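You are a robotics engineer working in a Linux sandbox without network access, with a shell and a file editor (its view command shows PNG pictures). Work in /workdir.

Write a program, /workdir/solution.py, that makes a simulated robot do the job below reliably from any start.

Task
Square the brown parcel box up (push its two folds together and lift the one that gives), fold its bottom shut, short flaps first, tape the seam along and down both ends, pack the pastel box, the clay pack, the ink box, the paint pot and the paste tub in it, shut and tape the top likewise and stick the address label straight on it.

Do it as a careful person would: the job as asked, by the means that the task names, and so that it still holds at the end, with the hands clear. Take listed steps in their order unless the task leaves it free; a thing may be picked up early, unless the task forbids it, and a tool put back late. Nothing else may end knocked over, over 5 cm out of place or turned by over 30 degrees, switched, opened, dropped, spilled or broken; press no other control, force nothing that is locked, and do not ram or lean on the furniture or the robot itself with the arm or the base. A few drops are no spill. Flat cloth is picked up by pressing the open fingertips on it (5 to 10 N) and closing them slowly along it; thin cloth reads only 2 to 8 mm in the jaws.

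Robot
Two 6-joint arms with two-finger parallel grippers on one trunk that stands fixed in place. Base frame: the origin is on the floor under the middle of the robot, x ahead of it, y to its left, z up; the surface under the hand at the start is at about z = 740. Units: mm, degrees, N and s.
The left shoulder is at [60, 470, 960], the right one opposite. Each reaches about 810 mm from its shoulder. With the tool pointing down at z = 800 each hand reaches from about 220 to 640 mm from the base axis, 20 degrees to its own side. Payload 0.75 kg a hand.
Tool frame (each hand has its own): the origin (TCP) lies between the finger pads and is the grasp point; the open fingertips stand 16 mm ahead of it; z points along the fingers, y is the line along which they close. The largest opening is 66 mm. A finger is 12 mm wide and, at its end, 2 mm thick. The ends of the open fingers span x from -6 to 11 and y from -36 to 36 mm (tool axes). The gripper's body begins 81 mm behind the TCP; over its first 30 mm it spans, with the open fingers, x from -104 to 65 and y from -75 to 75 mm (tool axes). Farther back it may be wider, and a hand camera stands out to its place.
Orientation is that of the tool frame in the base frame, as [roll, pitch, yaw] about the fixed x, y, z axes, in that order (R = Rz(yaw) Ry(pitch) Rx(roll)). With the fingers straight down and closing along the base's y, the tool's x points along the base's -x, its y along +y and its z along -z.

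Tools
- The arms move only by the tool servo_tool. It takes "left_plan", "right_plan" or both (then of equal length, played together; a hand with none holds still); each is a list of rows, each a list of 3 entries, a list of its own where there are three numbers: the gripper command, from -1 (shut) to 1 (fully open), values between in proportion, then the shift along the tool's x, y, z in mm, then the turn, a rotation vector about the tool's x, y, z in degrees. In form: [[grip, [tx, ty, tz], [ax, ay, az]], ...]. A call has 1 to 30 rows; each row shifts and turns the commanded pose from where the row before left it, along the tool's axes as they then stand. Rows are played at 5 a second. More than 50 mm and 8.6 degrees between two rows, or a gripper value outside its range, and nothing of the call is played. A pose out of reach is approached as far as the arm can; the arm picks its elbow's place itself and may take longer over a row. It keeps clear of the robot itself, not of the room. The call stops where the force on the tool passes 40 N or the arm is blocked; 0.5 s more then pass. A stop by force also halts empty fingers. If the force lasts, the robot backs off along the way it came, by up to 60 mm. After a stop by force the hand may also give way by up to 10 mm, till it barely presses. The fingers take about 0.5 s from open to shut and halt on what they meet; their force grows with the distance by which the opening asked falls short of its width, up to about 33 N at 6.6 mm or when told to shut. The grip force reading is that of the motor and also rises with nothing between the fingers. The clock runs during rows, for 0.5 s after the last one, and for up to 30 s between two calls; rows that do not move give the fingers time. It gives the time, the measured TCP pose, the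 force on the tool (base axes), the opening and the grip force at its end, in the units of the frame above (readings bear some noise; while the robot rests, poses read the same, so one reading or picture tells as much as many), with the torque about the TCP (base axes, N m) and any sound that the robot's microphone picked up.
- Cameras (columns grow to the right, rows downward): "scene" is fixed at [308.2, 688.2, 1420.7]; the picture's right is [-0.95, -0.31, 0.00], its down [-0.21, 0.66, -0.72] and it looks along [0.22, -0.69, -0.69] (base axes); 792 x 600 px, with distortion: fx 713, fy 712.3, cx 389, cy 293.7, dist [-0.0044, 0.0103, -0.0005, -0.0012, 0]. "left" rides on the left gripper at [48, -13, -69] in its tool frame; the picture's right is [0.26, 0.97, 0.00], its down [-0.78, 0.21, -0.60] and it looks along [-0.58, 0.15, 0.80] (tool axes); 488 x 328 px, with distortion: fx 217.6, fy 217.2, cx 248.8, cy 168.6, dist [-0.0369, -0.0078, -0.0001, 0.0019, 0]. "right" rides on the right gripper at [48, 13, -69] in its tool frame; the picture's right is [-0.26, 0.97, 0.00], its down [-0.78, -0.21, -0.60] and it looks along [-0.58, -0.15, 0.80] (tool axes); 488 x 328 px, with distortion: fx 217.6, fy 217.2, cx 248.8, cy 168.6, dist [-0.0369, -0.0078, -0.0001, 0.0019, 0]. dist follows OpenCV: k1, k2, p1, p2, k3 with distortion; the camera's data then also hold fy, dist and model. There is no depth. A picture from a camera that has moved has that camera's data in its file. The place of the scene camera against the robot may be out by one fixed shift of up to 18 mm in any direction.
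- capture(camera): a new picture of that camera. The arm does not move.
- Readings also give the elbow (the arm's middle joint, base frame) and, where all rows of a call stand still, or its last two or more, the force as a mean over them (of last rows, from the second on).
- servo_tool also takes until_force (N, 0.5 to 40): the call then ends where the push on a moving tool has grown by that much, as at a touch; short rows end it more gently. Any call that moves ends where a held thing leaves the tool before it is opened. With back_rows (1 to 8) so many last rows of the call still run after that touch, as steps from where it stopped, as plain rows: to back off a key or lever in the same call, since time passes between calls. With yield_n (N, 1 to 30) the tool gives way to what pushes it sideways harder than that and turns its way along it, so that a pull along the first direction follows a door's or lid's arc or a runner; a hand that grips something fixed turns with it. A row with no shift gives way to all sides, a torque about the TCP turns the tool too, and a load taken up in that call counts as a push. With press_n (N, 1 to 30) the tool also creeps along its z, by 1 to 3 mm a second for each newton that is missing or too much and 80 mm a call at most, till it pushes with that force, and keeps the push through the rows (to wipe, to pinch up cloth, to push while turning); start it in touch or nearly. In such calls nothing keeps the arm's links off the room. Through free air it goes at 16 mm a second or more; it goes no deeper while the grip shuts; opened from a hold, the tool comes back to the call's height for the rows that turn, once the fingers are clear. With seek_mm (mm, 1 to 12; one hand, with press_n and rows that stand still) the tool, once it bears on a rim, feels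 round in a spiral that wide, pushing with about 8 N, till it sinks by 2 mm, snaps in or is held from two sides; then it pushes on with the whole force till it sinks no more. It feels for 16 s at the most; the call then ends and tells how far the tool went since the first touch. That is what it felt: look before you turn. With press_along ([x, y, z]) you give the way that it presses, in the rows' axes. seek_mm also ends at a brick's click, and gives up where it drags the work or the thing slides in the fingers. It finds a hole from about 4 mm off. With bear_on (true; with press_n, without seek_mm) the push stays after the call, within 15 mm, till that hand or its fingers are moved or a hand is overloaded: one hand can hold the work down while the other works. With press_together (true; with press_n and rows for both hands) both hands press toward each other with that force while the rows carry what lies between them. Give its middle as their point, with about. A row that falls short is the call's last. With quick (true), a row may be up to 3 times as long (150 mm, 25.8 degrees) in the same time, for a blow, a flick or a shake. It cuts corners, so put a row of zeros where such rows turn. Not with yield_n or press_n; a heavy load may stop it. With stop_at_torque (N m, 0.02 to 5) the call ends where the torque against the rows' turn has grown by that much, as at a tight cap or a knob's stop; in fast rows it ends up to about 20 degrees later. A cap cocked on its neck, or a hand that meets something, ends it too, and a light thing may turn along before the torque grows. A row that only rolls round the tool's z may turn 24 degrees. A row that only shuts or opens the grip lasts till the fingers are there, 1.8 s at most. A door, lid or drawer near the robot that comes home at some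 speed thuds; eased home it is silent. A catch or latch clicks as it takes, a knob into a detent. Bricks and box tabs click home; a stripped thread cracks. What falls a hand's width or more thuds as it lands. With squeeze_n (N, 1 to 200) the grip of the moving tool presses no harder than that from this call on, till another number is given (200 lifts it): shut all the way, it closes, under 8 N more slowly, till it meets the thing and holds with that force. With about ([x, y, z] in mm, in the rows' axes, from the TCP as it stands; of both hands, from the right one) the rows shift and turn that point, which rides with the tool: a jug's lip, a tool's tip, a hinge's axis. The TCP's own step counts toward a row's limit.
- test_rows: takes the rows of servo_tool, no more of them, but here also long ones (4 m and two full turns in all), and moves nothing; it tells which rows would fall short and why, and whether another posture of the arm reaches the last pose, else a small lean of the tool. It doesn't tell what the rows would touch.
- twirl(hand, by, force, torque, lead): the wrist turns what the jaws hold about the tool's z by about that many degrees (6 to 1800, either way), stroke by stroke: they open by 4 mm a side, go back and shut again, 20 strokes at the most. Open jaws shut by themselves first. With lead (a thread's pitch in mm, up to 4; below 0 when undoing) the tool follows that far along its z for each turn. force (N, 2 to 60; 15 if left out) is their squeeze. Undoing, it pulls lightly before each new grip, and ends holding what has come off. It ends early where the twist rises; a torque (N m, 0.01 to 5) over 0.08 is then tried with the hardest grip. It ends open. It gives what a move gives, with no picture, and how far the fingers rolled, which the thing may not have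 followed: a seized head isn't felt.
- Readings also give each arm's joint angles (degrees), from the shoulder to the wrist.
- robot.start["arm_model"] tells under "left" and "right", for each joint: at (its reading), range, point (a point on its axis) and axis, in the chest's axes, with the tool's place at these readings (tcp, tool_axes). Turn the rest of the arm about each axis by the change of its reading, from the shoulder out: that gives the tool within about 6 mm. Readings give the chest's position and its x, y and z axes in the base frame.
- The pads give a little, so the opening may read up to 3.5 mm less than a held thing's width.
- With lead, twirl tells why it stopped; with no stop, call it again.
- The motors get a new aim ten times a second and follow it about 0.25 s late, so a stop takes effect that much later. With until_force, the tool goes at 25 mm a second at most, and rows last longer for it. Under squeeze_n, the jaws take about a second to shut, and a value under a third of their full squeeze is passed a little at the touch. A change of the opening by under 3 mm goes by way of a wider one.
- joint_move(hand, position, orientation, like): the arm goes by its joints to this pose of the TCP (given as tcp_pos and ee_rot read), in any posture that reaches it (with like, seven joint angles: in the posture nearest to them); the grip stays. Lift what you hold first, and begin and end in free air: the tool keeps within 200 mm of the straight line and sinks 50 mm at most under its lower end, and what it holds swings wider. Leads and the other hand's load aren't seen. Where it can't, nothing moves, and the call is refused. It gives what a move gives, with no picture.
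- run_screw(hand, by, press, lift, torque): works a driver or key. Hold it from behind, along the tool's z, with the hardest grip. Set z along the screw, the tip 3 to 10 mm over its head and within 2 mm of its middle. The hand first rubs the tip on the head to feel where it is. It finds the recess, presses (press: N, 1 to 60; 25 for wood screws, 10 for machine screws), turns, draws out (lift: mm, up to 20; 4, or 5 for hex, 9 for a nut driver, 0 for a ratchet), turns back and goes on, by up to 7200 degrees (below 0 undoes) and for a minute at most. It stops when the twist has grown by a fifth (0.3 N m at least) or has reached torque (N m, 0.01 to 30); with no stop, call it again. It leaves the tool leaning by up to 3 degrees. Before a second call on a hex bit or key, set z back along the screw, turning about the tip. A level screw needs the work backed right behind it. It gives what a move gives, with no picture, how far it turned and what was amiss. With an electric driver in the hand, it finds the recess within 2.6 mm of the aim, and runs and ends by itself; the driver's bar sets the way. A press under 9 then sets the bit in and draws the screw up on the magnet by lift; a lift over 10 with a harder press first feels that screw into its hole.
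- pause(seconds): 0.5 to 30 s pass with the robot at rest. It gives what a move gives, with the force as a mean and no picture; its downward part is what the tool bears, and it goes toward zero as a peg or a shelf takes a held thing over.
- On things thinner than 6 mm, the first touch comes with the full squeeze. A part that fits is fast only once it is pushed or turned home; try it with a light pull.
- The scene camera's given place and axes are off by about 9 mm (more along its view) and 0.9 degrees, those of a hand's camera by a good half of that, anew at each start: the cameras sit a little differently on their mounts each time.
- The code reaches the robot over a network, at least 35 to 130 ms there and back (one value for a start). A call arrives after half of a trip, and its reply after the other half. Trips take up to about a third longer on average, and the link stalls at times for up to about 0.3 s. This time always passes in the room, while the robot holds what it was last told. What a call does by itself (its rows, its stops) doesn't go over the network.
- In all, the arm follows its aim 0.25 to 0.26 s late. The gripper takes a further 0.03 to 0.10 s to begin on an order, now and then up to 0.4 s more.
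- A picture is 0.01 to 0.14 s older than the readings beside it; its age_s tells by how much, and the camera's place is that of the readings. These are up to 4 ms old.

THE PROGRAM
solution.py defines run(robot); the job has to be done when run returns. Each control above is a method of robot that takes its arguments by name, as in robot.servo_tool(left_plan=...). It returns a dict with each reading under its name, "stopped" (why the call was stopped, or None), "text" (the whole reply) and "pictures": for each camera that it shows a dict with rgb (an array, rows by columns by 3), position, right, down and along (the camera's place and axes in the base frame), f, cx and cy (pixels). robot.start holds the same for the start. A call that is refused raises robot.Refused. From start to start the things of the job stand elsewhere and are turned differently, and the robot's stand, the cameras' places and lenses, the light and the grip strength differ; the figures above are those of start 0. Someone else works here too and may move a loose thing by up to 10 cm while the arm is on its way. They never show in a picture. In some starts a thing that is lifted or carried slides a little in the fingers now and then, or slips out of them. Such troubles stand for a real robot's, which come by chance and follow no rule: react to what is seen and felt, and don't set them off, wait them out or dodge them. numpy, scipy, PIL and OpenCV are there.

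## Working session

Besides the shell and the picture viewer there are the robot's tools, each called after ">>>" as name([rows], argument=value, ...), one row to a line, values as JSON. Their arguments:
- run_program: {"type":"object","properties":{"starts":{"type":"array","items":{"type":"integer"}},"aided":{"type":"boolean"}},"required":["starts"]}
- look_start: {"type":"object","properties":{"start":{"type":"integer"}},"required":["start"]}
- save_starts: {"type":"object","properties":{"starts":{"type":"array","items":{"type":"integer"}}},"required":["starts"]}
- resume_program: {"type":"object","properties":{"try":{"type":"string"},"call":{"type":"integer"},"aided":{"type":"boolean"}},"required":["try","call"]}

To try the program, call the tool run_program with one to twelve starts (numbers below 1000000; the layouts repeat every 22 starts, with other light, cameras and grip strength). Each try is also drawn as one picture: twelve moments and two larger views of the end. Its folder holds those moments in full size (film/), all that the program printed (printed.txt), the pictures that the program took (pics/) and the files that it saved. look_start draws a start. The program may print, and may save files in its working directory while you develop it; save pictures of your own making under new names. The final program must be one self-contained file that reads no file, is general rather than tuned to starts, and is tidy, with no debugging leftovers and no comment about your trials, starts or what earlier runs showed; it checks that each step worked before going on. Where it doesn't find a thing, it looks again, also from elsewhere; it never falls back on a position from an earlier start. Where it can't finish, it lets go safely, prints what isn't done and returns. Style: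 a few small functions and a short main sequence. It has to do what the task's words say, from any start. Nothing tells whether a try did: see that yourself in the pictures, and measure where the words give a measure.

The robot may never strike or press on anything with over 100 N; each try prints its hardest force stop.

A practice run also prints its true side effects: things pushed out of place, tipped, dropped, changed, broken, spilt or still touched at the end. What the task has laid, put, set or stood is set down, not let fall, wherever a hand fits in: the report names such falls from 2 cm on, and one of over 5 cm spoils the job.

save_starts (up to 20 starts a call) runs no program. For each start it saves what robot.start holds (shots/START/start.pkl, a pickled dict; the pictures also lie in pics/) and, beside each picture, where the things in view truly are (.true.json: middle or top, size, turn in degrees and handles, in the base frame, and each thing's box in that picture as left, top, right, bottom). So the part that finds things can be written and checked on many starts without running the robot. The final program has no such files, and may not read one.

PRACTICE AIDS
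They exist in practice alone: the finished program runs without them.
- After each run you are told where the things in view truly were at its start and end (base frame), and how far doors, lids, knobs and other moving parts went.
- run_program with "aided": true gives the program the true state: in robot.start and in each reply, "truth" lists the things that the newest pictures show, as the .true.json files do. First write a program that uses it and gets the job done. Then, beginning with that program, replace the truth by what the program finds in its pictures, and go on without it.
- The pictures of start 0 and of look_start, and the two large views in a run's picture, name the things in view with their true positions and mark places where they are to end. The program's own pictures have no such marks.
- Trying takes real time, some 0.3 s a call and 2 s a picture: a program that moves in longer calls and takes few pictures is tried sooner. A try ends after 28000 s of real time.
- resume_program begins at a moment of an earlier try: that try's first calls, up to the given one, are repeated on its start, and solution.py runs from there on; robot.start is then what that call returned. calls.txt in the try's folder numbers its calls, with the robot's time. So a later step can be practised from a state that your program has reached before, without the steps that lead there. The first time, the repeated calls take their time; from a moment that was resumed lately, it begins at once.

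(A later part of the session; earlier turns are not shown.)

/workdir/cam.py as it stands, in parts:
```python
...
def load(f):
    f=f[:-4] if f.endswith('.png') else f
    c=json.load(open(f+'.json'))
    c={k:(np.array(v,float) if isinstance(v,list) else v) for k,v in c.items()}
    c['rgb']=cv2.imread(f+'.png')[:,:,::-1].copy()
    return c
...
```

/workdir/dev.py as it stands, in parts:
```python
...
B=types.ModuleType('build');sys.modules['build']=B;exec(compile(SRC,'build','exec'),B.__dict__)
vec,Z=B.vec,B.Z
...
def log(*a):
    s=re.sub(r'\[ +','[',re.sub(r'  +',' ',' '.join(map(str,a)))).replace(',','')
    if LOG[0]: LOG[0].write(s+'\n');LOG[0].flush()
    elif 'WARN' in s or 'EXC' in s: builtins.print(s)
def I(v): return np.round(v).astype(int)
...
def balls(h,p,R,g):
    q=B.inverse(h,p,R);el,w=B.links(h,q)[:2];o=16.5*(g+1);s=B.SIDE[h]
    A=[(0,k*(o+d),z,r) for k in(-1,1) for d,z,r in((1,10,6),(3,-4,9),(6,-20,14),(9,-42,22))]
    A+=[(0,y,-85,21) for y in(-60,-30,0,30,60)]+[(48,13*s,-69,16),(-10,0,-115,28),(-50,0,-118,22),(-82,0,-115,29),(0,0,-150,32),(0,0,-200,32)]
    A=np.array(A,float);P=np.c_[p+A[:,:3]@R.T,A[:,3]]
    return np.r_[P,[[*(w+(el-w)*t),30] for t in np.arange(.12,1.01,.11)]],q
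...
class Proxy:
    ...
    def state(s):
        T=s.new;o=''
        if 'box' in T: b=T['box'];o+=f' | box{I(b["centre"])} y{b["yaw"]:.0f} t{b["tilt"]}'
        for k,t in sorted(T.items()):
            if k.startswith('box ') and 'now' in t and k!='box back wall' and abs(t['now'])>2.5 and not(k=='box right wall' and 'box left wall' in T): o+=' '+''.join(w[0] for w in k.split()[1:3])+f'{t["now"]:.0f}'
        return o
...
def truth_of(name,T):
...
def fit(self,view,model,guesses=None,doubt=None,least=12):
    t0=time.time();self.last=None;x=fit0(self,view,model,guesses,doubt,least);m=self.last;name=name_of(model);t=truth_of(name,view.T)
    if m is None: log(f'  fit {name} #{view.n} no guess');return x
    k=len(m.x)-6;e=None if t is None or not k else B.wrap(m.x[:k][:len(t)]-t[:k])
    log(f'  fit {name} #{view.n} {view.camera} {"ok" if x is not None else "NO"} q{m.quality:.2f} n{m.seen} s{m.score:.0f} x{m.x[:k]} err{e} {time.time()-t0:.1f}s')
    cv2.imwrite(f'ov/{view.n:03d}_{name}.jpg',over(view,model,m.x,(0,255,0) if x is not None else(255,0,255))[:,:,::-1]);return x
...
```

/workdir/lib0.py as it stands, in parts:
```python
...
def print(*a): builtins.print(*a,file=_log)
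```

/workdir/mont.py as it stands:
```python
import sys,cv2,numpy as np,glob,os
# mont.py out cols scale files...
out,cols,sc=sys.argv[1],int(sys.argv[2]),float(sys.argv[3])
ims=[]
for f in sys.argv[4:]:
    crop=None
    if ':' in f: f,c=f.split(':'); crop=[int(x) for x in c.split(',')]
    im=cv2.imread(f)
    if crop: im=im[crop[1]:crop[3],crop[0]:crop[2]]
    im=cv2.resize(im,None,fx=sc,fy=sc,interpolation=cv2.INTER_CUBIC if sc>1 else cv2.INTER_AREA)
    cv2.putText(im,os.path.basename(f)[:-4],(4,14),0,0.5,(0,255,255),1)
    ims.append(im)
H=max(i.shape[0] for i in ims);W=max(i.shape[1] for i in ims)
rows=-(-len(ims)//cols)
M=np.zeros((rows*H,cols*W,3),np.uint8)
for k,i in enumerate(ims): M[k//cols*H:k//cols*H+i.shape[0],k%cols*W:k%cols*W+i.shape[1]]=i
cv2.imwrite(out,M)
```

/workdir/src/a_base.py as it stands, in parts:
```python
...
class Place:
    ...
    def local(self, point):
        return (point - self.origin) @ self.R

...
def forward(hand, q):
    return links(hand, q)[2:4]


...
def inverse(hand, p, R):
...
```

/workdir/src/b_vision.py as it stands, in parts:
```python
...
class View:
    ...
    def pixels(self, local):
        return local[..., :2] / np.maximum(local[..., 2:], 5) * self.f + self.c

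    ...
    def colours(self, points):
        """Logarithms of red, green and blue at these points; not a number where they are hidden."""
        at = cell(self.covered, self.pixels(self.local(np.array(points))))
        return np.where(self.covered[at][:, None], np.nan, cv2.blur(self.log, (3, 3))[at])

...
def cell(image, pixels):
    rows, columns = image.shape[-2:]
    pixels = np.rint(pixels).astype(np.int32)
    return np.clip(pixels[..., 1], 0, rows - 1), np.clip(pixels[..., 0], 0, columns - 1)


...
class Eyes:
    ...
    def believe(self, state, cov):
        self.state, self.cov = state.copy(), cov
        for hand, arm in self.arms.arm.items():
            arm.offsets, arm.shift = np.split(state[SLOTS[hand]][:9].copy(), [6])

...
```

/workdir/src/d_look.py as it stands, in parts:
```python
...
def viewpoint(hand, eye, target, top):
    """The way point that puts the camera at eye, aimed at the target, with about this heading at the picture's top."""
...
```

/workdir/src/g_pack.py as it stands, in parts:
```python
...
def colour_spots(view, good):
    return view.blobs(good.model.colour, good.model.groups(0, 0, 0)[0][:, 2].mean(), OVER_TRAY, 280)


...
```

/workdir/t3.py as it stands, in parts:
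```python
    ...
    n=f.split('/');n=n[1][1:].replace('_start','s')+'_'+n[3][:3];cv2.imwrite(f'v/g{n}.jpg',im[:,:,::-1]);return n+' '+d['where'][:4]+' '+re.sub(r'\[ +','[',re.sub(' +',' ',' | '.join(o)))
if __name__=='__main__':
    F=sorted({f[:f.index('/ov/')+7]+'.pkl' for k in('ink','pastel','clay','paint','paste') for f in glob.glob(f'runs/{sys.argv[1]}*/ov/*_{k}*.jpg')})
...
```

View /workdir/v/a.png

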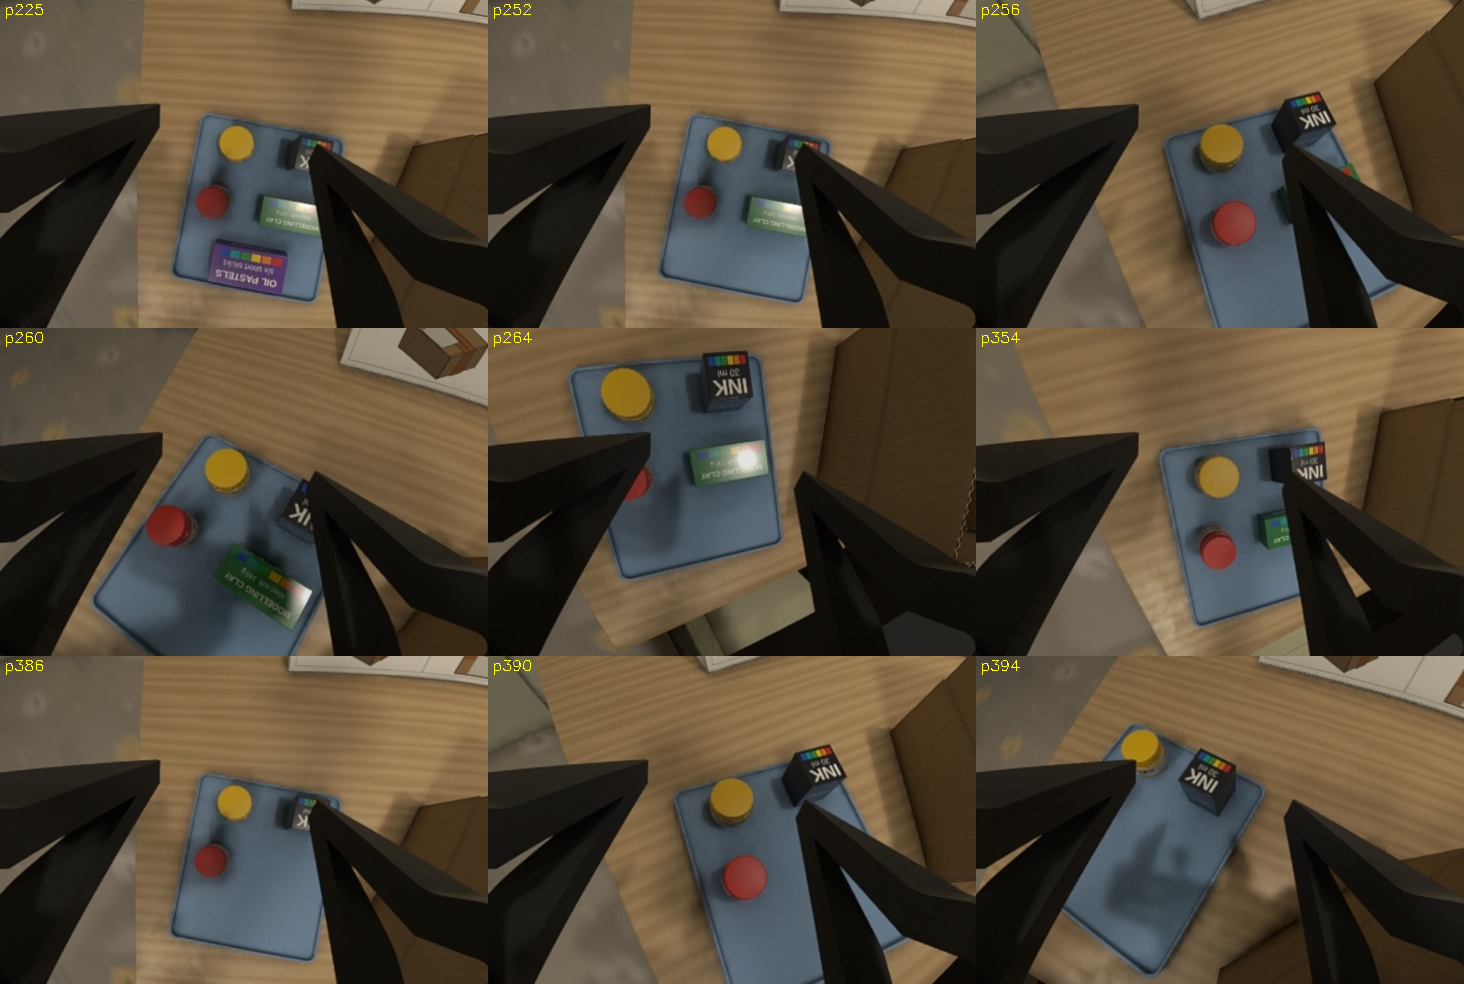

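```bash
cd /workdir; for r in runs/088_* runs/089_*; do echo $r $(stat -c %y $r/survey.pkl | cut -c12-19) $(stat -c %y $r/log.txt | cut -c12-19) $(grep "^==" $r/log.txt | tail -2 | head -1 | cut -c1-40); done; python3 - <<'E'
from dev import *
for tg in (B.OVER_TRAY,vec(409,242,770),vec(487,222,770),vec(600,350,770)):
  for s in B.OVER_GOODS:
    t=B.viewpoint('left',tg+s[:3],tg,s[3]);print(I(tg),s,I(t.p),I(B.inverse('left',t.p,t.R)))
L=pickle.load(open('layouts.pkl','rb'));print(type(L),len(L))
E
cat t2.py | head -30
```

```text
runs/088_start1 08:44:27 08:51:26 == turn_over #202 real 288
runs/088_start13 08:44:46 08:53:32 == to_shutting #364 real 479
runs/088_start16 08:44:25 08:48:07 == fold_bottom #136 real 174
runs/088_start3 08:44:27 08:50:35 == turn_over #199 real 329
runs/088_start8 08:44:45 08:58:08 == fold_top #355 real 467
runs/088_start9 08:44:27 08:58:39 == fold_top #372 real 497
runs/089_start13 12:33:04 13:03:27 == label #527 real 1738
runs/089_start3 12:33:04 13:05:06 == turn_over #205 real 900
runs/089_start9 12:33:04 12:39:53 == square_up #93 real 272
[520 310 770] (-60, 0, 290, 0) [464 309 975] [  30   -1  117  -33   34 -142]
[520 310 770] (-90, 70, 220, -30) [450 361 909] [  4   1 140 115  25  36]
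[520 310 770] (-90, -50, 220, 20) [450 273 908] [ 46  15 117 -70  52 -82]
[520 310 770] (20, 50, 240, -20) [521 347 928] [  8  13 104  26  42 140]
[409 242 770] (-60, 0, 290, 0) [353 241 975] [  53   -8  125  -43   47 -116]
[409 242 770] (-90, 70, 220, -30) [342 297 909] [ 20 -12 155 124  24  17]
[409 242 770] (-90, -50, 220, 20) [339 205 908] [ 68  14 118 -60  66 -74]
[409 242 770] (20, 50, 240, -20) [410 279 928] [ 24  -2 124  19  32 158]
[487 222 770] (-60, 0, 290, 0) [431 221 975] [  45    3  111  -40   43 -126]
[487 222 770] (-90, 70, 220, -30) [420 277 909] [ 18   1 139 117  24  23]
[487 222 770] (-90, -50, 220, 20) [417 185 908] [ 58  22 105 -62  62 -83]
[487 222 770] (20, 50, 240, -20) [488 259 928] [ 22  12 106  18  36 158]
[600 350 770] (-60, 0, 290, 0) [544 349 975] [  18    8  105  -21   32 -162]
[600 350 770] (-90, 70, 220, -30) [530 401 909] [ -3  13 123  96  29  50]
[600 350 770] (-90, -50, 220, 20) [530 313 908] [ 34  20 109 -72  44 -90]
[600 350 770] (20, 50, 240, -20) [601 387 928] [  2  27  83  25  51 137]
<class 'dict'> 22
import os;os.environ['NOMALLOC']='1'
from dev import *
L=pickle.load(open('layouts.pkl','rb'))
PARTS=np.array([(0,-60,-85),(0,60,-85),(-82,0,-115),(-40,0,-118),(0,0,-150),(0,0,-200),(0,0,-20)])
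def clr(box,p,R): return min(np.linalg.norm(np.maximum(np.abs(box.local(p+d+PARTS@R.T))-(114,84,175),0),axis=1).min()-28 for d in (0*Z,-80*R[:,2]))
for n in range(22):
    T=L[n];pl={g.name:B.Place(*truth_of(g.name.replace(' ','_'),T)) for g in B.GOODS};o=[]
    for g in B.GOODS:
        packed=B.inverse('left',*B.over_spot(B.PACKING,g,1,60)[:2])[5]
        try:
            P=pl[g.name];R=B.choose_grip(g,P,[pl[h.name](0,0,6+h.size[2]) for h in B.GOODS if h.name in pl and h is not g],B.PACKING);roll=round(np.degrees(np.arcsin(R[2,1])))
            p=B.grip_on(g,P,R)
            o.append(f'({P.pose[0]:.0f},{P.pose[1]:.0f}) r{roll} c{clr(B.PACKING,p,R):.0f} m{min(B.margin("left",p,R),B.margin("left",p-80*R[:,2],R)):.0f}')
        except B.Trouble as e: o.append('XXX')
        del pl[g.name]
    print(n,' | '.join(o))
```

```bash
cd /workdir; cat > t4.py <<'E'
from t3 import *
# every picture taken while looking for a good: try the colour fit of every good that is on the tray
def one(f):
    d,a,v=load(f);o=[];st=a.eyes.state,a.eyes.cov
    if 'look' not in d['where']: return []
    for g in B.GOODS:
        t=truth_of(g.name.replace(' ','_'),d['T'])
        if t is None or t[1]<170: continue
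        a.eyes.believe(*st);a.eyes.last=None;v.fix=v.link@a.eyes.state[:36]
        G=g.model.groups(*t)[0];px=v.pixels(v.local(np.vstack([G,G.mean(0)])));vis=1-v.covered[B.cell(v.covered,px)].mean()
        gs=[(*s,yaw) for s in B.colour_spots(v,g) for yaw in range(0,g.symmetry,15)]
        x=a.eyes.fit(v,g.model,gs,(12,12,6));m=a.eyes.last
        e=None
        if m is not None: e=m.x[:3]-t;e[2]=(e[2]+g.symmetry/2)%g.symmetry-g.symmetry/2 if g.symmetry>15 else 0
        o.append((f,g.name,vis,x is not None,m and m.quality,e))
    return o
if __name__=='__main__':
    F=sorted({f[:f.index('/ov/')+7]+'.pkl' for k in('ink','pastel','clay','paint','paste') for f in glob.glob(f'runs/08[3-9]*/ov/*_{k}*.jpg')})
    F=[f for f in F if not('089_start3' in f and (264<int(f[-7:-4])<350 or int(f[-7:-4])>420))]
    R=sum(Pool(2).map(one,F),[])
    for g in B.GOODS:
        r=[x for x in R if x[1]==g.name];vis=[x for x in r if x[2]>.7]
        bad=[x for x in r if x[3] and (np.hypot(*x[5][:2])>14 or abs(x[5][2])>10)]
        print(g.name,len(r),'visible',len(vis),'found',sum(x[3] for x in vis),'q',np.round(np.percentile([x[4] or 0 for x in vis],[10,50])*100),'wrong',[(x[0][5:16]+x[0][-7:-4],I(x[5]).tolist()) for x in bad][:5],'missed',[x[0][5:16]+x[0][-7:-4] for x in vis if not x[3]][:8])
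E
time python3 t4.py; python3 - <<'E'
import cv2,numpy as np
im=cv2.imread('/workdir/v/p264.jpg')[:,:,::-1].astype(float)
for x,y in((212,135),(225,140),(240,140),(250,145),(260,130),(272,140),(180,150),(230,200),(330,60),(60,40)):
    p=im[y-1:y+2,x-1:x+2].mean((0,1));l=np.log(p+8);print((x,y),p.round(),np.round([l[0]-l[1],l[1]-l[2]],2))
E
```

```text
pastel box 18 visible 14 found 13 q [51. 63.] wrong [] missed ['086_start16210']
clay pack 38 visible 33 found 31 q [41. 51.] wrong [] missed ['088_start1/226', '089_start3/264']
ink box 71 visible 54 found 48 q [39. 46.] wrong [('083_start9/237', [-11, 1, -20]), ('083_start9/273', [-9, 2, 15]), ('086_start8/331', [-1, 10, -17]), ('086_start8/342', [-1, 10, -17]), ('086_start8/355', [-1, 10, -18])] missed ['083_start0/253', '088_start1/222', '088_start1/243', '088_start1/268', '088_start9/238', '088_start9/242']
paint pot 85 visible 74 found 74 q [70. 71.] wrong [] missed []
paste tub 95 visible 81 found 80 q [57. 69.] wrong [] missed ['083_start0/253']
(212, 135) [59. 82. 59.] [-0.3  0.3]
(225, 140) [84. 99. 76.] [-0.15  0.24]
(240, 140) [141. 146. 128.] [-0.03  0.12]
(250, 145) [159. 164. 146.] [-0.03  0.11]
(260, 130) [228. 228. 228.] [ 0. -0.]
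(272, 140) [175. 181. 160.] [-0.03  0.12]
(180, 150) [53. 63. 70.] [-0.17 -0.08]
(230, 200) [ 83.  97. 110.] [-0.14 -0.12]
(330, 60) [84. 66. 43.] [0.22 0.37]
(60, 40) [119.  93.  60.] [0.23 0.39]
real	0m9.579s
user	0m18.034s
sys	0m0.212s
```

```bash
cd /workdir; cat > t5.py <<'E'
import os;os.environ['NOMALLOC']='1'
from dev import *
import itertools
L=pickle.load(open('layouts.pkl','rb'))
P=np.array([truth_of(g.name.replace(' ','_'),L[n])[:2] for n in range(22) for g in B.GOODS]);print(P.min(0),P.max(0),P.mean(0))
C=P.reshape(22,5,2).mean(1);print(I(C).tolist())
def clr(qa,qb):
    o=[]
    for q in np.linspace(qa,qb,15):
        p,R=B.forward('left',q);A=balls('left',p,R,1)[0]
        o.append((np.linalg.norm(np.maximum(np.abs(B.PACKING.local(A[:,:3]))-(114,84,174),0),axis=1)-A[:,3]).min())
    return round(min(o))
S=eval(sys.argv[1])
for tg in ((480,310),(340,300),(409,215),(500,215),(620,240),(600,400),(400,400)):
    tg=vec(*tg,770);Q=[B.inverse('left',*B.viewpoint('left',tg+s[:3],tg,s[3])[:2]) for s in S]
    print(I(tg[:2]),[I(q[3:]).tolist() for q in Q],min(clr(a,b) for a,b in itertools.combinations(Q,2)))
E
python3 t5.py "((-50,0,290,10),(-90,-30,220,30),(10,80,230,25),(50,-40,240,30))"
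```

```text
[339. 216.] [712. 412.] [500.6 309. ]
[[478, 308], [506, 344], [493, 299], [434, 285], [636, 323], [460, 333], [456, 325], [572, 277], [452, 322], [528, 317], [446, 276], [557, 321], [526, 293], [532, 300], [606, 308], [457, 336], [405, 317], [421, 279], [537, 288], [534, 332], [439, 293], [535, 322]]
[480 310] [[-37, 42, -127], [-66, 54, -68], [3, 37, -155], [-26, 77, -127]] 49
[340 300] [[-41, 56, -105], [-55, 67, -54], [-5, 35, -138], [-25, 73, -111]] 39
[409 215] [[-41, 55, -107], [-56, 68, -64], [-10, 37, -126], [-24, 84, -115]] -8
[500 215] [[-38, 51, -120], [-59, 62, -74], [-5, 41, -138], [-25, 92, -127]] -19
[620 240] [[-30, 50, -138], [-59, 56, -88], [0, 52, -149], [-28, 81, -141]] 28
[600 400] [[-21, 35, -157], [-73, 39, -81], [4, 52, -158], [-25, 82, -146]] 164
[400 400] [[-32, 39, -138], [-70, 52, -61], [4, 39, -158], [-28, 65, -126]] 122
```

```bash
cd /workdir; python3 t5.py "((-50,0,290,10),(-100,-30,235,25),(0,80,235,25),(30,-30,275,15))"; sed -n 108,127p runs/089_start9/log.txt | cut -c1-210; sed -n 109,132p runs/089_start13/log.txt | cut -c1-210;  sed -n 453,476p runs/089_start13/log.txt | cut -c1-210 | tail -16
```

```text
[339. 216.] [712. 412.] [500.6 309. ]
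[[478, 308], [506, 344], [493, 299], [434, 285], [636, 323], [460, 333], [456, 325], [572, 277], [452, 322], [528, 317], [446, 276], [557, 321], [526, 293], [532, 300], [606, 308], [457, 336], [405, 317], [421, 279], [537, 288], [534, 332], [439, 293], [535, 322]]
[480 310] [[-37, 42, -127], [-67, 53, -72], [1, 35, -152], [-24, 65, -141]] 64
[340 300] [[-41, 56, -105], [-55, 68, -59], [-9, 34, -132], [-26, 65, -124]] 65
[409 215] [[-41, 55, -107], [-57, 67, -68], [-14, 36, -121], [-25, 71, -126]] 3
[500 215] [[-38, 51, -120], [-60, 61, -77], [-8, 39, -134], [-23, 75, -136]] 2
[620 240] [[-30, 50, -138], [-60, 53, -91], [-2, 49, -147], [-27, 71, -142]] 36
[600 400] [[-21, 35, -157], [-75, 36, -84], [3, 48, -157], [-19, 67, -160]] 171
[400 400] [[-32, 39, -138], [-69, 53, -67], [3, 37, -156], [-24, 56, -144]] 134
== fold_bottom #111 real 333
#112 fold_short_flaps:9 t218 l:[278 24 1049] e[0 0 2] F[-1 3 -1] w0 r:[520 -151 1023] e[1 0 1] F[-8 -5 -3] w0 | box[473 -9 866] y143 t90 lw81
#113 fold_short_flaps:10 t219 l:[302 7 960] e[1 -1 3] F[0 -1 1] w0 r:[516 -142 960] e[0 2 3] F[0 0 1] w0 | box[473 -9 866] y143 t90 lw81
#114 fold_short_flaps:11 t224 l:[361 -42 897] e[1 -5 14] F[-2 3 16] w0 r:[459 -100 880] e[1 -2 -3] F[0 2 5] w0 | box[461 -11 866] y142 t90 lb122 lw87 rb111
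#115 fold_short_flaps:12 t225 r:[451 -112 988] e[1 0 1] F[0 0 -3] w0 l:[356 -32 896] e[2 1 2] F[2 -6 2] w0 | box[459 -5 868] y141 t90 lb62 lw87 rb114
#116 fold_long_flaps:18 t227 r:[414 -84 974] e[0 2 2] F[-5 -6 -2] w66 | box[459 -5 868] y141 t90 lb62 lw87 rb114
#117 fold_long_flaps:19 t228 r:[414 -87 972] e[0 0 0] F[2 0 2] w66 | box[458 -5 868] y141 t90 lb62 lw87 rb114
#118 fold_long_flaps:20 t231 r:[404 -80 882] e[1 -3 -2] F[1 1 4] w66 | box[457 -5 866] y141 t90 lb114 lw88 rb113
#119 fold_long_flaps:23 t233 l:[249 50 1008] e[1 0 -1] F[1 -4 -1] w0 | box[456 -4 866] y141 t90 lb115 lw88 rb100
#120 fold_long_flaps:24 t234 l:[349 85 980] e[0 -1 -1] F[0 0 2] w53 | box[456 -4 866] y141 t90 lb115 lw88 rb100
#121 fold_long_flaps:25 t235 l:[401 45 955] e[1 0 0] F[-1 2 1] w53 | box[456 -4 866] y141 t90 lb115 lw88 rb100
#122 pinch_flap:1 t236 l:[400 43 954] e[0 -2 -1] F[-2 2 0] w3 | box[457 -2 866] y140 t90 lb116 lw88 rb99
#123 fold_long_flaps:27 t240 l:[379 16 939] e[2 0 -1] F[-1 7 12] w3 | box[457 -3 866] y140 t90 fb50 lb116 lw88 rb99
#124 fold_long_flaps:28 t241 r:[402 -78 893] e[0 -1 -1] F[1 0 -5] w2 | box[455 -5 866] y140 t90 bt3 fb49 lb100 lw88 rb85
#125 fold_long_flaps:29 t243 r:[406 -88 1019] e[0 0 2] F[-6 -6 -3] w2 | box[455 -5 866] y140 t90 fb49 lb100 rb85 rw88
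#126 fold_long_flaps:30 t245 l:[374 10 931] e[1 -1 0] F[-2 4 15] w3 r:[356 -151 965] e[1 1 2] F[1 1 2] w0 | box[456 -5 866] y140 t90 fb63 lb93 lw88 rb87
#127 fold_long_flaps:32 t249 r:[418 -94 927] e[-3 8 20] F[-10 -7 25] w0 l:[391 24 924] e[17 13 -7] F[4 6 11] w4 | box[473 15 864] y143 t89 bb77 fb70 lb89 lw89 rb89
 TEXT [('left_joint angles' [72.5 28.4 0.0 107.2 -107.1 55.6 78.2]) ('right_joint angles' [37.0 15.8 0.0 102.0 40.4 34.5 -36.0])]
#128 fold_long_flaps:34 t250 l:[391 27 933] e[0 0 0] F[0 4 3] w2 | box[472 14 866] y143 t90 bb88 bt-3 fb58 lb90 lw90 rb90
EXC Trouble('stopped in row 4 (right hand): the force on the tool passed its limit at 40 N (the readings are from after the stop); the commanded pose is now the measured one') ['fold_bottom:1336' 'fold_long_fla
== fold_bottom #112 real 327
#113 fold_short_flaps:9 t216 l:[277 31 1045] e[0 1 -2] F[-1 4 -3] w0 r:[519 -148 1022] e[2 -1 0] F[-7 -3 -2] w0 | box[469 -9 866] y143 t90 lw81
#114 fold_short_flaps:10 t217 l:[302 13 957] e[2 0 0] F[-1 1 2] w0 r:[514 -138 957] e[0 1 0] F[0 0 1] w0 | box[469 -9 866] y143 t90 lw81
#115 fold_short_flaps:11 t221 l:[362 -35 898] e[3 -2 14] F[-3 3 18] w0 r:[457 -97 878] e[1 -3 -5] F[0 0 5] w0 | box[456 -9 866] y142 t90 lb122 lw87 rb111
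#116 fold_short_flaps:12 t223 r:[449 -108 989] e[1 0 2] F[3 2 -2] w0 l:[358 -25 897] e[5 3 3] F[2 -6 4] w0 | box[453 -3 868] y141 t90 lb62 lw88 rb114
#117 fold_long_flaps:18 t224 r:[412 -81 973] e[-1 2 1] F[-5 -5 -2] w66 | box[453 -2 869] y141 t90 lb62 lw87 rb114
#118 fold_long_flaps:19 t225 r:[412 -83 972] e[0 0 0] F[0 -1 0] w66 | box[453 -2 869] y141 t90 lb62 lw87 rb114
#119 fold_long_flaps:20 t229 r:[402 -75 881] e[1 -2 -3] F[1 0 4] w66 | box[452 -1 868] y141 t90 lb114 lw88 rb114
#120 fold_long_flaps:23 t230 l:[249 54 1008] e[2 -1 -1] F[0 -6 -1] w0 | box[451 -1 866] y141 t90 lb114 lw88 rb105
 WARN fold_long_flaps:24 {'left fast': (0 4)}
#121 fold_long_flaps:24 t232 l:[350 91 981] e[3 1 0] F[0 0 2] w53 | box[451 -1 866] y141 t90 lb114 lw88 rb105
#122 fold_long_flaps:25 t233 l:[400 52 954] e[1 2 -1] F[-3 3 1] w53 | box[451 -1 866] y141 t90 lb114 lw88 rb105
#123 pinch_flap:1 t234 l:[399 48 955] e[0 -1 0] F[-4 3 1] w2 | box[453 2 866] y140 t90 lb115 lw88 rb103
#124 fold_long_flaps:27 t238 l:[379 22 940] e[2 1 0] F[-4 11 15] w2 | box[453 1 866] y140 t90 fb50 lb115 lw88 rb103
#125 fold_long_flaps:28 t239 r:[401 -73 890] e[0 0 -4] F[1 -1 -6] w4 | box[451 -2 866] y140 t90 bt3 fb49 lb89 lw88 rb85
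#126 fold_long_flaps:29 t240 r:[404 -83 1016] e[0 1 -1] F[-5 -5 -2] w4 | box[451 -3 866] y140 t90 fb49 ft-3 lb89 rb85 rw88
#127 fold_long_flaps:30 t242 l:[375 16 933] e[2 0 2] F[0 2 16] w2 r:[354 -147 964] e[0 0 1] F[0 0 2] w0 | box[453 -1 866] y140 t90 fb62 lb89 lw88 rb87
#128 fold_long_flaps:32 t247 r:[413 -88 927] e[-6 10 20] F[-11 -8 25] w0 l:[390 30 927] e[17 13 -3] F[2 8 13] w3 | box[469 17 864] y143 t89 bb79 fb67 lb89 lw89 rb89
#129 fold_long_flaps:34 t248 l:[392 33 937] e[17 13 -1] F[3 -1 -1] w2 | box[468 16 865] y143 t89 bb90 bt-5 fb53 lb90 lw90 rb90
#130 fold_long_flaps:35 t249 l:[389 29 938] e[14 10 0] F[4 -2 -2] w17 | box[468 16 865] y143 t89 bb90 bt-5 fb47 lb90 lw90 rb90
#131 fold_long_flaps:36 t253 l:[406 -3 972] e[2 1 1] F[0 -1 3] w50 | box[468 17 865] y143 t89 bb90 bt-5 fb36 lb90 lw90 rb90
#132 fold_long_flaps:37 t256 l:[390 -28 923] e[14 11 10] F[-1 6 20] w50 | box[468 16 865] y143 t89 bb90 bt-5 fb90 lb90 lw90 rb90
#133 fold_long_flaps:38 t257 l:[389 -29 917] e[12 8 9] F[-1 8 17] w50 | box[468 16 865] y143 t89 bb90 bt-5 fb90 lb90 lw90 rb90
#134 fold_long_flaps:39 t259 r:[375 -200 1041] e[-1 1 -1] F[3 3 0] w0 | box[463 10 866] y143 t90 bb90 fb90 lb90 lw90 rb90
#446 fold_long_flaps:20 t855 r:[410 -40 807] e[5 -4 4] F[0 -1 15] w66 | box[456 41 787] y-35 t90 bb90 fb90 lb90 lt110 lw90 rt110
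#447 fold_long_flaps:23 t857 l:[244 77 929] e[3 -2 1] F[1 -5 -1] w0 | box[456 41 787] y-35 t90 bb90 fb90 lt102 rb90 rt110
#448 fold_long_flaps:24 t858 l:[342 121 902] e[3 -2 2] F[0 -2 2] w53 | box[456 41 787] y-35 t90 bb90 fb90 lt102 rb90 rt110
#449 fold_long_flaps:25 t859 l:[395 86 877] e[2 -1 3] F[-2 3 2] w53 | box[456 41 787] y-35 t90 bb90 fb90 lt102 rb90 rt110
#450 pinch_flap:1 t860 l:[396 84 876] e[2 -2 2] F[-4 4 2] w2 | box[456 42 787] y-35 t90 bb90 fb90 lt102 rb90 rt110
#451 fold_long_flaps:27 t864 l:[378 57 861] e[5 1 2] F[-4 12 17] w3 | box[456 41 787] y-35 t90 bb90 fb90 ft52 lt102 lw90 rt110
#452 fold_long_flaps:28 t865 r:[406 -34 815] e[2 1 2] F[1 1 -3] w3 | box[456 41 787] y-35 t90 bb90 fb90 ft52 lt87 lw90 rt87
#453 fold_long_flaps:29 t866 r:[411 -45 939] e[1 1 3] F[2 1 -2] w3 | box[456 41 787] y-35 t90 fb90 ft52 lb90 lt87 lw90 rt87
#454 fold_long_flaps:30 t869 l:[376 52 853] e[6 1 3] F[-3 6 19] w3 r:[365 -114 883] e[0 0 1] F[1 0 1] w0 | box[456 41 787] y-35 t90 fb90 ft65 lb90 lt88 lw90 rt88
#455 fold_long_flaps:32 t873 r:[414 -47 841] e[-11 11 15] F[-14 -10 26] w0 l:[377 52 852] e[7 1 2] F[0 5 17] w3 | box[457 42 787] y-34 t90 bb90 bt90 ft67 lb90 lt90 lw90 rt90
#456 fold_long_flaps:34 t874 l:[380 56 861] e[8 2 4] F[-1 0 0] w2 | box[457 42 787] y-34 t90 bb90 bt90 ft52 lt90 lw90 rt90
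#457 fold_long_flaps:35 t876 l:[380 56 861] e[7 2 4] F[1 0 -4] w17 | box[458 43 787] y-34 t90 bb90 bt90 ft45 lt90 lw90 rt90
#458 fold_long_flaps:36 t880 l:[403 35 892] e[1 0 2] F[0 0 1] w49 | box[458 43 787] y-34 t90 bb90 bt90 ft37 lt90 rb90 rt90 rw90
#459 fold_long_flaps:37 t883 l:[390 2 847] e[12 6 15] F[-6 10 23] w49 | box[458 43 787] y-34 t90 bb90 bt90 ft90 lt90 lw90 rt90
#460 fold_long_flaps:38 t884 l:[389 1 841] e[10 3 14] F[-2 7 20] w50 | box[458 43 787] y-34 t90 bb90 bt90 ft90 lb90 lt90 lw90 rt90
#461 fold_long_flaps:39 t886 r:[390 -164 961] e[0 1 0] F[4 2 -1] w0 | box[458 43 787] y-34 t90 bt90 fb90 ft90 lb90 lt90 lw90 rt90
```

```bash
cd /workdir; grep -h "fold_long_flaps:3[02] " runs/08[5-9]*/log.txt | sed 's/fold_long_flaps//; s/ t[0-9]* / /; s/| box/|/; s/ t90//' | cut -c1-170 | awk '$2==":32"'; echo; grep -l . runs/08[5-9]*/log.txt | xargs grep -c "fold_long_flaps:32 " | tr '\n' ' '
```

```text
#126 :32 r:[429 -86 926] e[-4 10 19] F[-9 -6 21] w0 l:[405 29 928] e[15 10 -3] F[5 4 11] w3 |[482 14 865] y142 bb77 fb66 lb89 lw90 rb89
#120 :32 r:[422 -75 919] e[-10 9 12] F[-9 -4 17] w0 l:[402 40 929] e[16 11 -2] F[6 3 14] w2 |[484 24 865] y144 bb90 fb65 lb90 lw88 rb90
#120 :32 r:[423 -75 918] e[-9 10 12] F[-11 -6 19] w0 l:[405 41 928] e[18 13 -3] F[5 5 12] w3 |[482 29 865] y147 bb90 fb64 lb90 lw88 rb90
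#124 :32 r:[427 -85 925] e[-5 9 18] F[-9 -4 22] w0 l:[403 31 928] e[16 11 -3] F[3 1 12] w3 |[483 16 865] y143 t89 bb79 fb67 lb89 lw90 rb89
#122 :32 r:[418 -80 919] e[-12 11 13] F[-11 -7 20] w0 l:[407 39 929] e[21 15 -2] F[8 4 13] w3 |[487 21 864] y144 t89 bb90 fb65 lb90 lw88 rb90
#120 :32 r:[418 -77 919] e[-13 11 12] F[-10 -5 18] w0 l:[396 30 928] e[11 4 -2] F[3 2 13] w3 |[484 26 866] y146 bb90 fb67 lb90 lw88 rb90
#133 :32 r:[419 -94 928] e[-5 11 21] F[-9 -6 25] w0 l:[394 21 927] e[15 12 -4] F[2 6 13] w3 |[470 9 865] y143 bb73 fb66 lb89 lw90 rb89
#128 :32 r:[416 -90 918] e[-4 8 12] F[-5 -2 18] w0 l:[389 26 929] e[16 10 -2] F[6 3 15] w2 |[467 18 865] y145 t89 bb90 fb67 lb90 lw91 rb90
#152 :32 r:[411 -92 919] e[-13 11 12] F[-11 -5 20] w0 l:[395 23 928] e[15 11 -3] F[2 6 15] w2 |[471 4 865] y142 bb90 fb65 lb90 lw88 rb90
#129 :32 r:[414 -93 917] e[-10 10 11] F[-10 -6 20] w0 l:[397 23 928] e[16 12 -2] F[2 6 14] w3 |[474 5 865] y144 bb90 fb66 lb90 lw88 rb90
#127 :32 r:[407 -89 918] e[-13 13 12] F[-11 -6 20] w0 l:[395 25 929] e[18 12 -1] F[4 4 14] w3 |[473 7 865] y142 bb90 fb65 lb90 lw88 rb90
#372 :32 r:[409 -50 840] e[-14 10 14] F[-17 -14 28] w0 l:[374 54 850] e[9 6 0] F[1 2 16] w3 |[454 41 787] y-34 bb90 bt90 ft67 lb90 lt90 lw88 rt90
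#128 :32 r:[412 -93 927] e[-10 11 20] F[-12 -7 25] w0 l:[391 20 926] e[16 10 -5] F[2 9 14] w3 |[474 12 865] y144 bb78 fb68 lb89 lw88 rb89
#389 :32 r:[408 -48 841] e[-12 9 15] F[-16 -12 27] w0 l:[370 51 849] e[7 1 0] F[2 2 16] w3 |[458 46 787] y-33 bb90 bt90 ft68 lb90 lt90 lw90 rt90
#128 :32 r:[413 -88 927] e[-6 10 20] F[-11 -8 25] w0 l:[390 30 927] e[17 13 -3] F[2 8 13] w3 |[469 17 864] y143 t89 bb79 fb67 lb89 lw89 rb89
#455 :32 r:[414 -47 841] e[-11 11 15] F[-14 -10 26] w0 l:[377 52 852] e[7 1 2] F[0 5 17] w3 |[457 42 787] y-34 bb90 bt90 ft67 lb90 lt90 lw90 rt90
#131 :32 r:[414 -94 916] e[-12 9 10] F[-10 -4 19] w0 l:[395 21 929] e[13 10 -2] F[0 7 15] w2 |[472 -4 866] y141 bb90 fb66 lb90 lw88 rb90
#127 :32 r:[418 -94 927] e[-3 8 20] F[-10 -7 25] w0 l:[391 24 924] e[17 13 -7] F[4 6 11] w4 |[473 15 864] y143 t89 bb77 fb70 lb89 lw89 rb89

runs/085_start0/log.txt:0 runs/086_start1/log.txt:1 runs/086_start13/log.txt:1 runs/086_start16/log.txt:1 runs/086_start3/log.txt:0 runs/086_start4/log.txt:0 runs/086_start6/log.txt:1 runs/086_start8/log.txt:1 runs/086_start9/log.txt:1 runs/088_start1/log.txt:1 runs/088_start13/log.txt:1 runs/088_start16/log.txt:1 runs/088_start3/log.txt:1 runs/088_start8/log.txt:2 runs/088_start9/log.txt:2 runs/089_start13/log.txt:2 runs/089_start3/log.txt:1 runs/089_start9/log.txt:1 
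```

```bash
cd /workdir; grep -n "left the tool\|not in the fingers\|thud" runs/0[5-8]*/log.txt | cut -c1-230 | tail -30
```

```text
runs/063_start33/log.txt:22:  stopped: stopped in row 1 (left hand): the held thing left the tool; the commanded pose is now the measured one
runs/083_start0/log.txt:329: #305 heard: thud
runs/083_start0/log.txt:332:EXC Trouble('stopped in row 7 (left hand): the held thing left the tool; the commanded pose is now the measured one') ['pack:1353' 'pack_good:1339' '<genexpr>:1339' 'pick_good:1324' 'move:274' 'play:78'
```

```bash
cd /workdir; sed -n 318,333p runs/083_start0/log.txt | cut -c1-200; ls runs/083_start0 runs/083_start0/film; ls runs/083_start0/pics | tail -4; f=$(ls runs/083_start0/pics/*scene.png | tail -1); python3 mont.py v/a.png 1 2 $f:100,150,560,480; grep -c "pick_good" runs/0*/log.txt | grep -v ":0"
```

```text
#293 pack_good:14 t578 l:[364 65 959] e[-1 4 1] F[1 -3 -1] w52 | box[409 101 788] y-26 t90 fb90 lw89
#294 look:2 t584 l:[491 276 970] e[2 1 1] F[3 -3 0] w66 | box[409 101 788] y-26 t90 fb90 lw89
#295 look:2 t586 l:[478 311 963] e[4 2 1] F[3 -2 0] w66 | box[409 101 788] y-26 t90 fb90 lw89
 fit paste #297 left ok q0.60 n13 s5 x[436. 240.6 0.2] err[28. -106.4 80.2] 0.1s
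#298 pick_good:6 t594 l:[404 222 927] e[2 1 1] F[-2 4 -1] w66 | box[409 101 788] y-26 t90 fb90 lb90 lw89
#299 pick_good:7 t595 l:[404 221 836] e[2 0 0] F[1 0 2] w66 | box[409 101 788] y-26 t90 fb90 lb90 lw89 rb90
#300 pick_good:8 t596 l:[402 220 835] e[0 -1 0] F[2 -4 -2] w66 | box[409 101 788] y-26 t90 fb90 lb90 lw89 rb90
 fit paste #301 left ok q0.69 n17 s8 x[434.5 242.3 0.2] err[26.5 -104.7 80.2] 0.1s
#302 pick_good:13 t598 l:[438 242 767] e[3 -1 1] F[-2 3 1] w66 | box[409 101 788] y-26 t90 bb90 fb90 lb90 lw89 rb90
#303 pick_good:14 t599 l:[436 243 765] e[0 0 -1] F[3 -3 -3] w66 | box[409 101 788] y-26 t90 bb90 fb90 lb90 lw89 rb90
#304 pick_good:15 t601 l:[435 243 766] e[0 0 -1] F[2 -2 0] w44 | box[409 101 788] y-26 t90 bb90 fb90 lb90 lw89 rb90
 #305 heard: thud
 TEXT clock: 603.3 / left_tcp_pos: [427.1 241.5 984.2] / left_ee_rot: [179.7 28.9 -149.7] / left_contact_force: [0.3 -1.1 -0.2] / left_wrist_torque: [0.03 -0.03 0.0] / left_width: 0.1 / left_finger_fo
#305 pick_good:18 t603 l:[433 244 972] e[0 0 0] F[0 -1 0] w0 | box[409 101 788] y-26 t90 fb90 lb90 lw89
EXC Trouble('stopped in row 7 (left hand): the held thing left the tool; the commanded pose is now the measured one') ['pack:1353' 'pack_good:1339' '<genexpr>:1339' 'pick_good:1324' 'move:274' 'play:7
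runs/083_start0:
calls.txt
film.png
fold_bottom.pkl
log.txt
make_room.pkl
open_box.pkl
open_box2.pkl
ov
pack.pkl
printed.txt
solution.py
square.pkl
stand.pkl
survey.pkl
tape_bottom.pkl
turn_over.pkl
runs/083_start0/log.txt:41
runs/083_start9/log.txt:41
runs/086_start16/log.txt:4
runs/086_start8/log.txt:30
runs/088_start1/log.txt:34
runs/088_start13/log.txt:45
runs/088_start3/log.txt:6
runs/088_start8/log.txt:42
runs/088_start9/log.txt:51
runs/089_start13/log.txt:47
runs/089_start3/log.txt:32ls: cannot access 'runs/083_start0/film': No such file or directory
ls: cannot access 'runs/083_start0/pics': No such file or directory
ls: cannot access 'runs/083_start0/pics/*scene.png': No such file or directory
[ WARN:0@0.006] global loadsave.cpp:275 findDecoder imread_(''): can't open/read file: check file path/integrity
Traceback (most recent call last):
  File "/workdir/mont.py", line 9, in <module>
    if crop: im=im[crop[1]:crop[3],crop[0]:crop[2]]
                ~~^^^^^^^^^^^^^^^^^^^^^^^^^^^^^^^^^
TypeError: 'NoneType' object is not subscriptable
```

View /workdir/v/a.png

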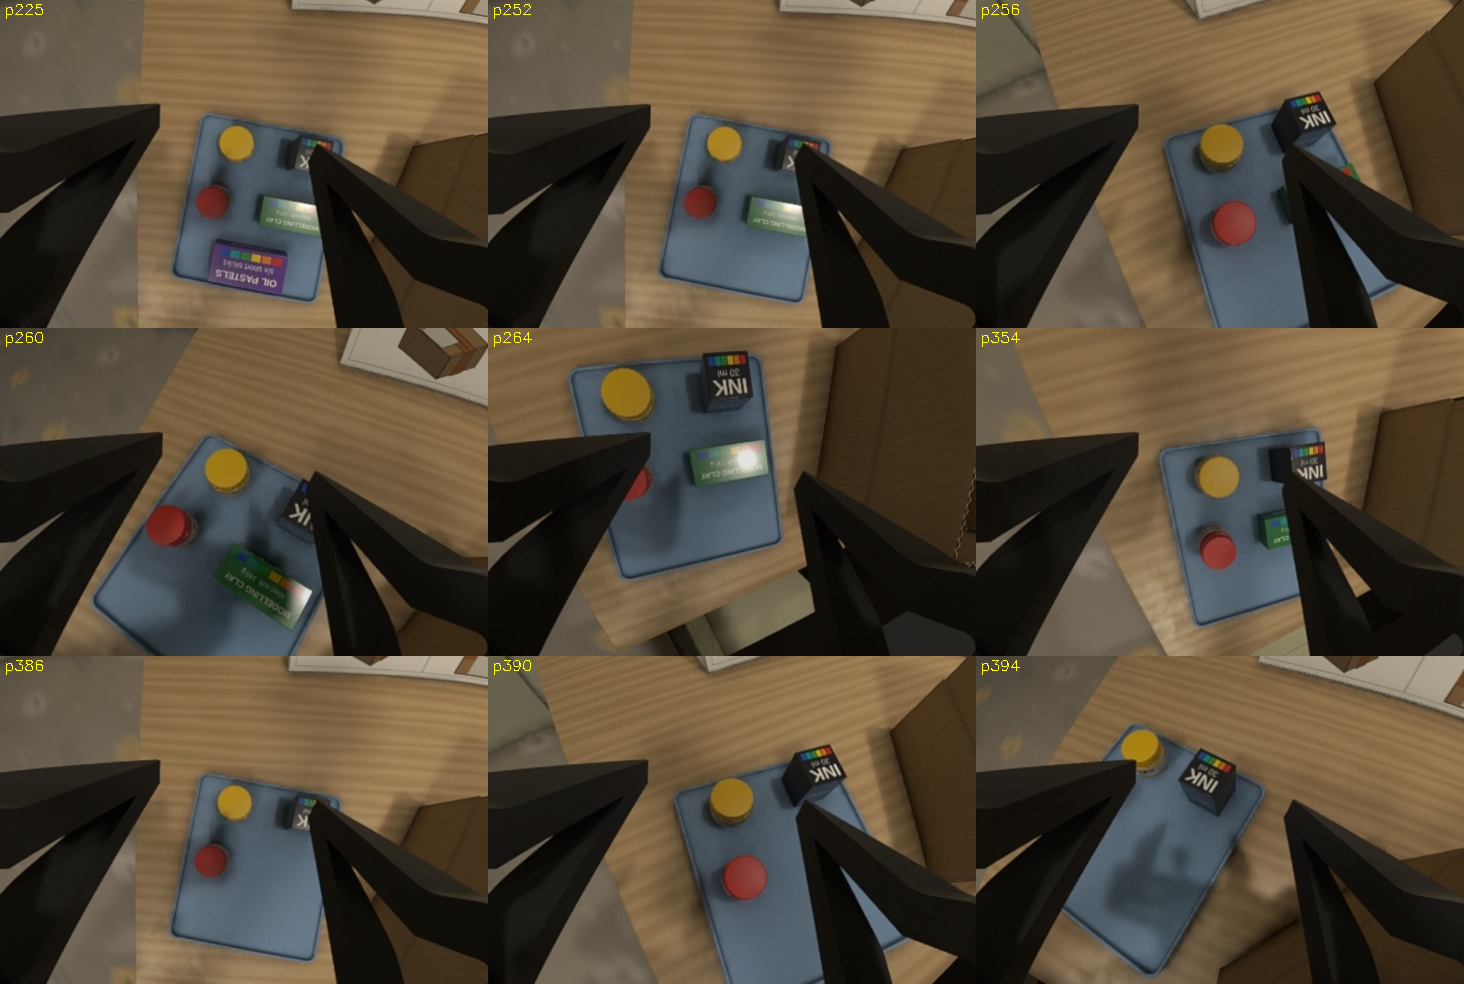

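```bash
cd /workdir; cat > t6.py <<'E'
from t3 import *
k=0
for run in sys.argv[1:]:
  for f in sorted(glob.glob(f'runs/{run}/ov/*.pkl')):
    if 'tape_shows' not in pickle.load(open(f,'rb'))['where']: continue
    d,a,v=load(f);box=d['box'];top=B.TOP if d['T']['box']['centre'][2]<800 else B.BOTTOM;s=B.SIDE[d['cam']];im=v.rgb[:,:,::-1].copy()
    for z in (8,16,24,32,40):
        P=[box(s*114,w,top-z) for w in(-52,-9,9,52)];c=v.colours(P);print(f[5:],z,I(np.nan_to_num(100*(c[:,1]-c[:,2]))),I(np.nan_to_num(100*(c[:,1]-c[0,1])))) if z in(16,32) else 0
        for p in v.pixels(v.local(np.array(P))): cv2.circle(im,tuple(I(p).tolist()),1,(0,255,0),-1)
    cv2.imwrite(f'v/e{k}.png',im);k+=1
E
python3 t6.py 089_start13 089_start3; python3 mont.py v/a.png 4 1.3 v/e{0,1,2,3,4,5,6,7}.png:100,70,400,328
```

```text
089_start13/ov/200.pkl 16 [37 88 92 40] [  0 -15 -16   5]
089_start13/ov/200.pkl 32 [37 39 40 39] [ 0  2 -3  4]
089_start13/ov/201.pkl 16 [56 63 66 55] [ 0 11 12 14]
089_start13/ov/201.pkl 32 [58 78 72 55] [ 0  3  6 11]
089_start13/ov/269.pkl 16 [38 90 98 37] [  0 -17 -19   4]
089_start13/ov/269.pkl 32 [37 89 97 38] [  0 -15 -22   5]
089_start13/ov/270.pkl 16 [56 73 80 53] [ 0  7  7 10]
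089_start13/ov/270.pkl 32 [58 79 79 57] [ 0  3  7 11]
089_start13/ov/526.pkl 16 [37 90 89 39] [  0 -14 -16   5]
089_start13/ov/526.pkl 32 [38 90 81 39] [  0 -12 -16   5]
089_start13/ov/527.pkl 16 [60 89 88 53] [ 0 -2  0  2]
089_start13/ov/527.pkl 32 [59 88 82 57] [ 0 -2 -1  0]
089_start3/ov/204.pkl 16 [ 42 107 100  40] [  0 -18 -16   4]
089_start3/ov/204.pkl 32 [42 96 93 42] [  0 -15 -13  -1]
089_start3/ov/205.pkl 16 [59 78 72 55] [0 0 4 7]
089_start3/ov/205.pkl 32 [59 79 75 58] [0 2 3 6]
```

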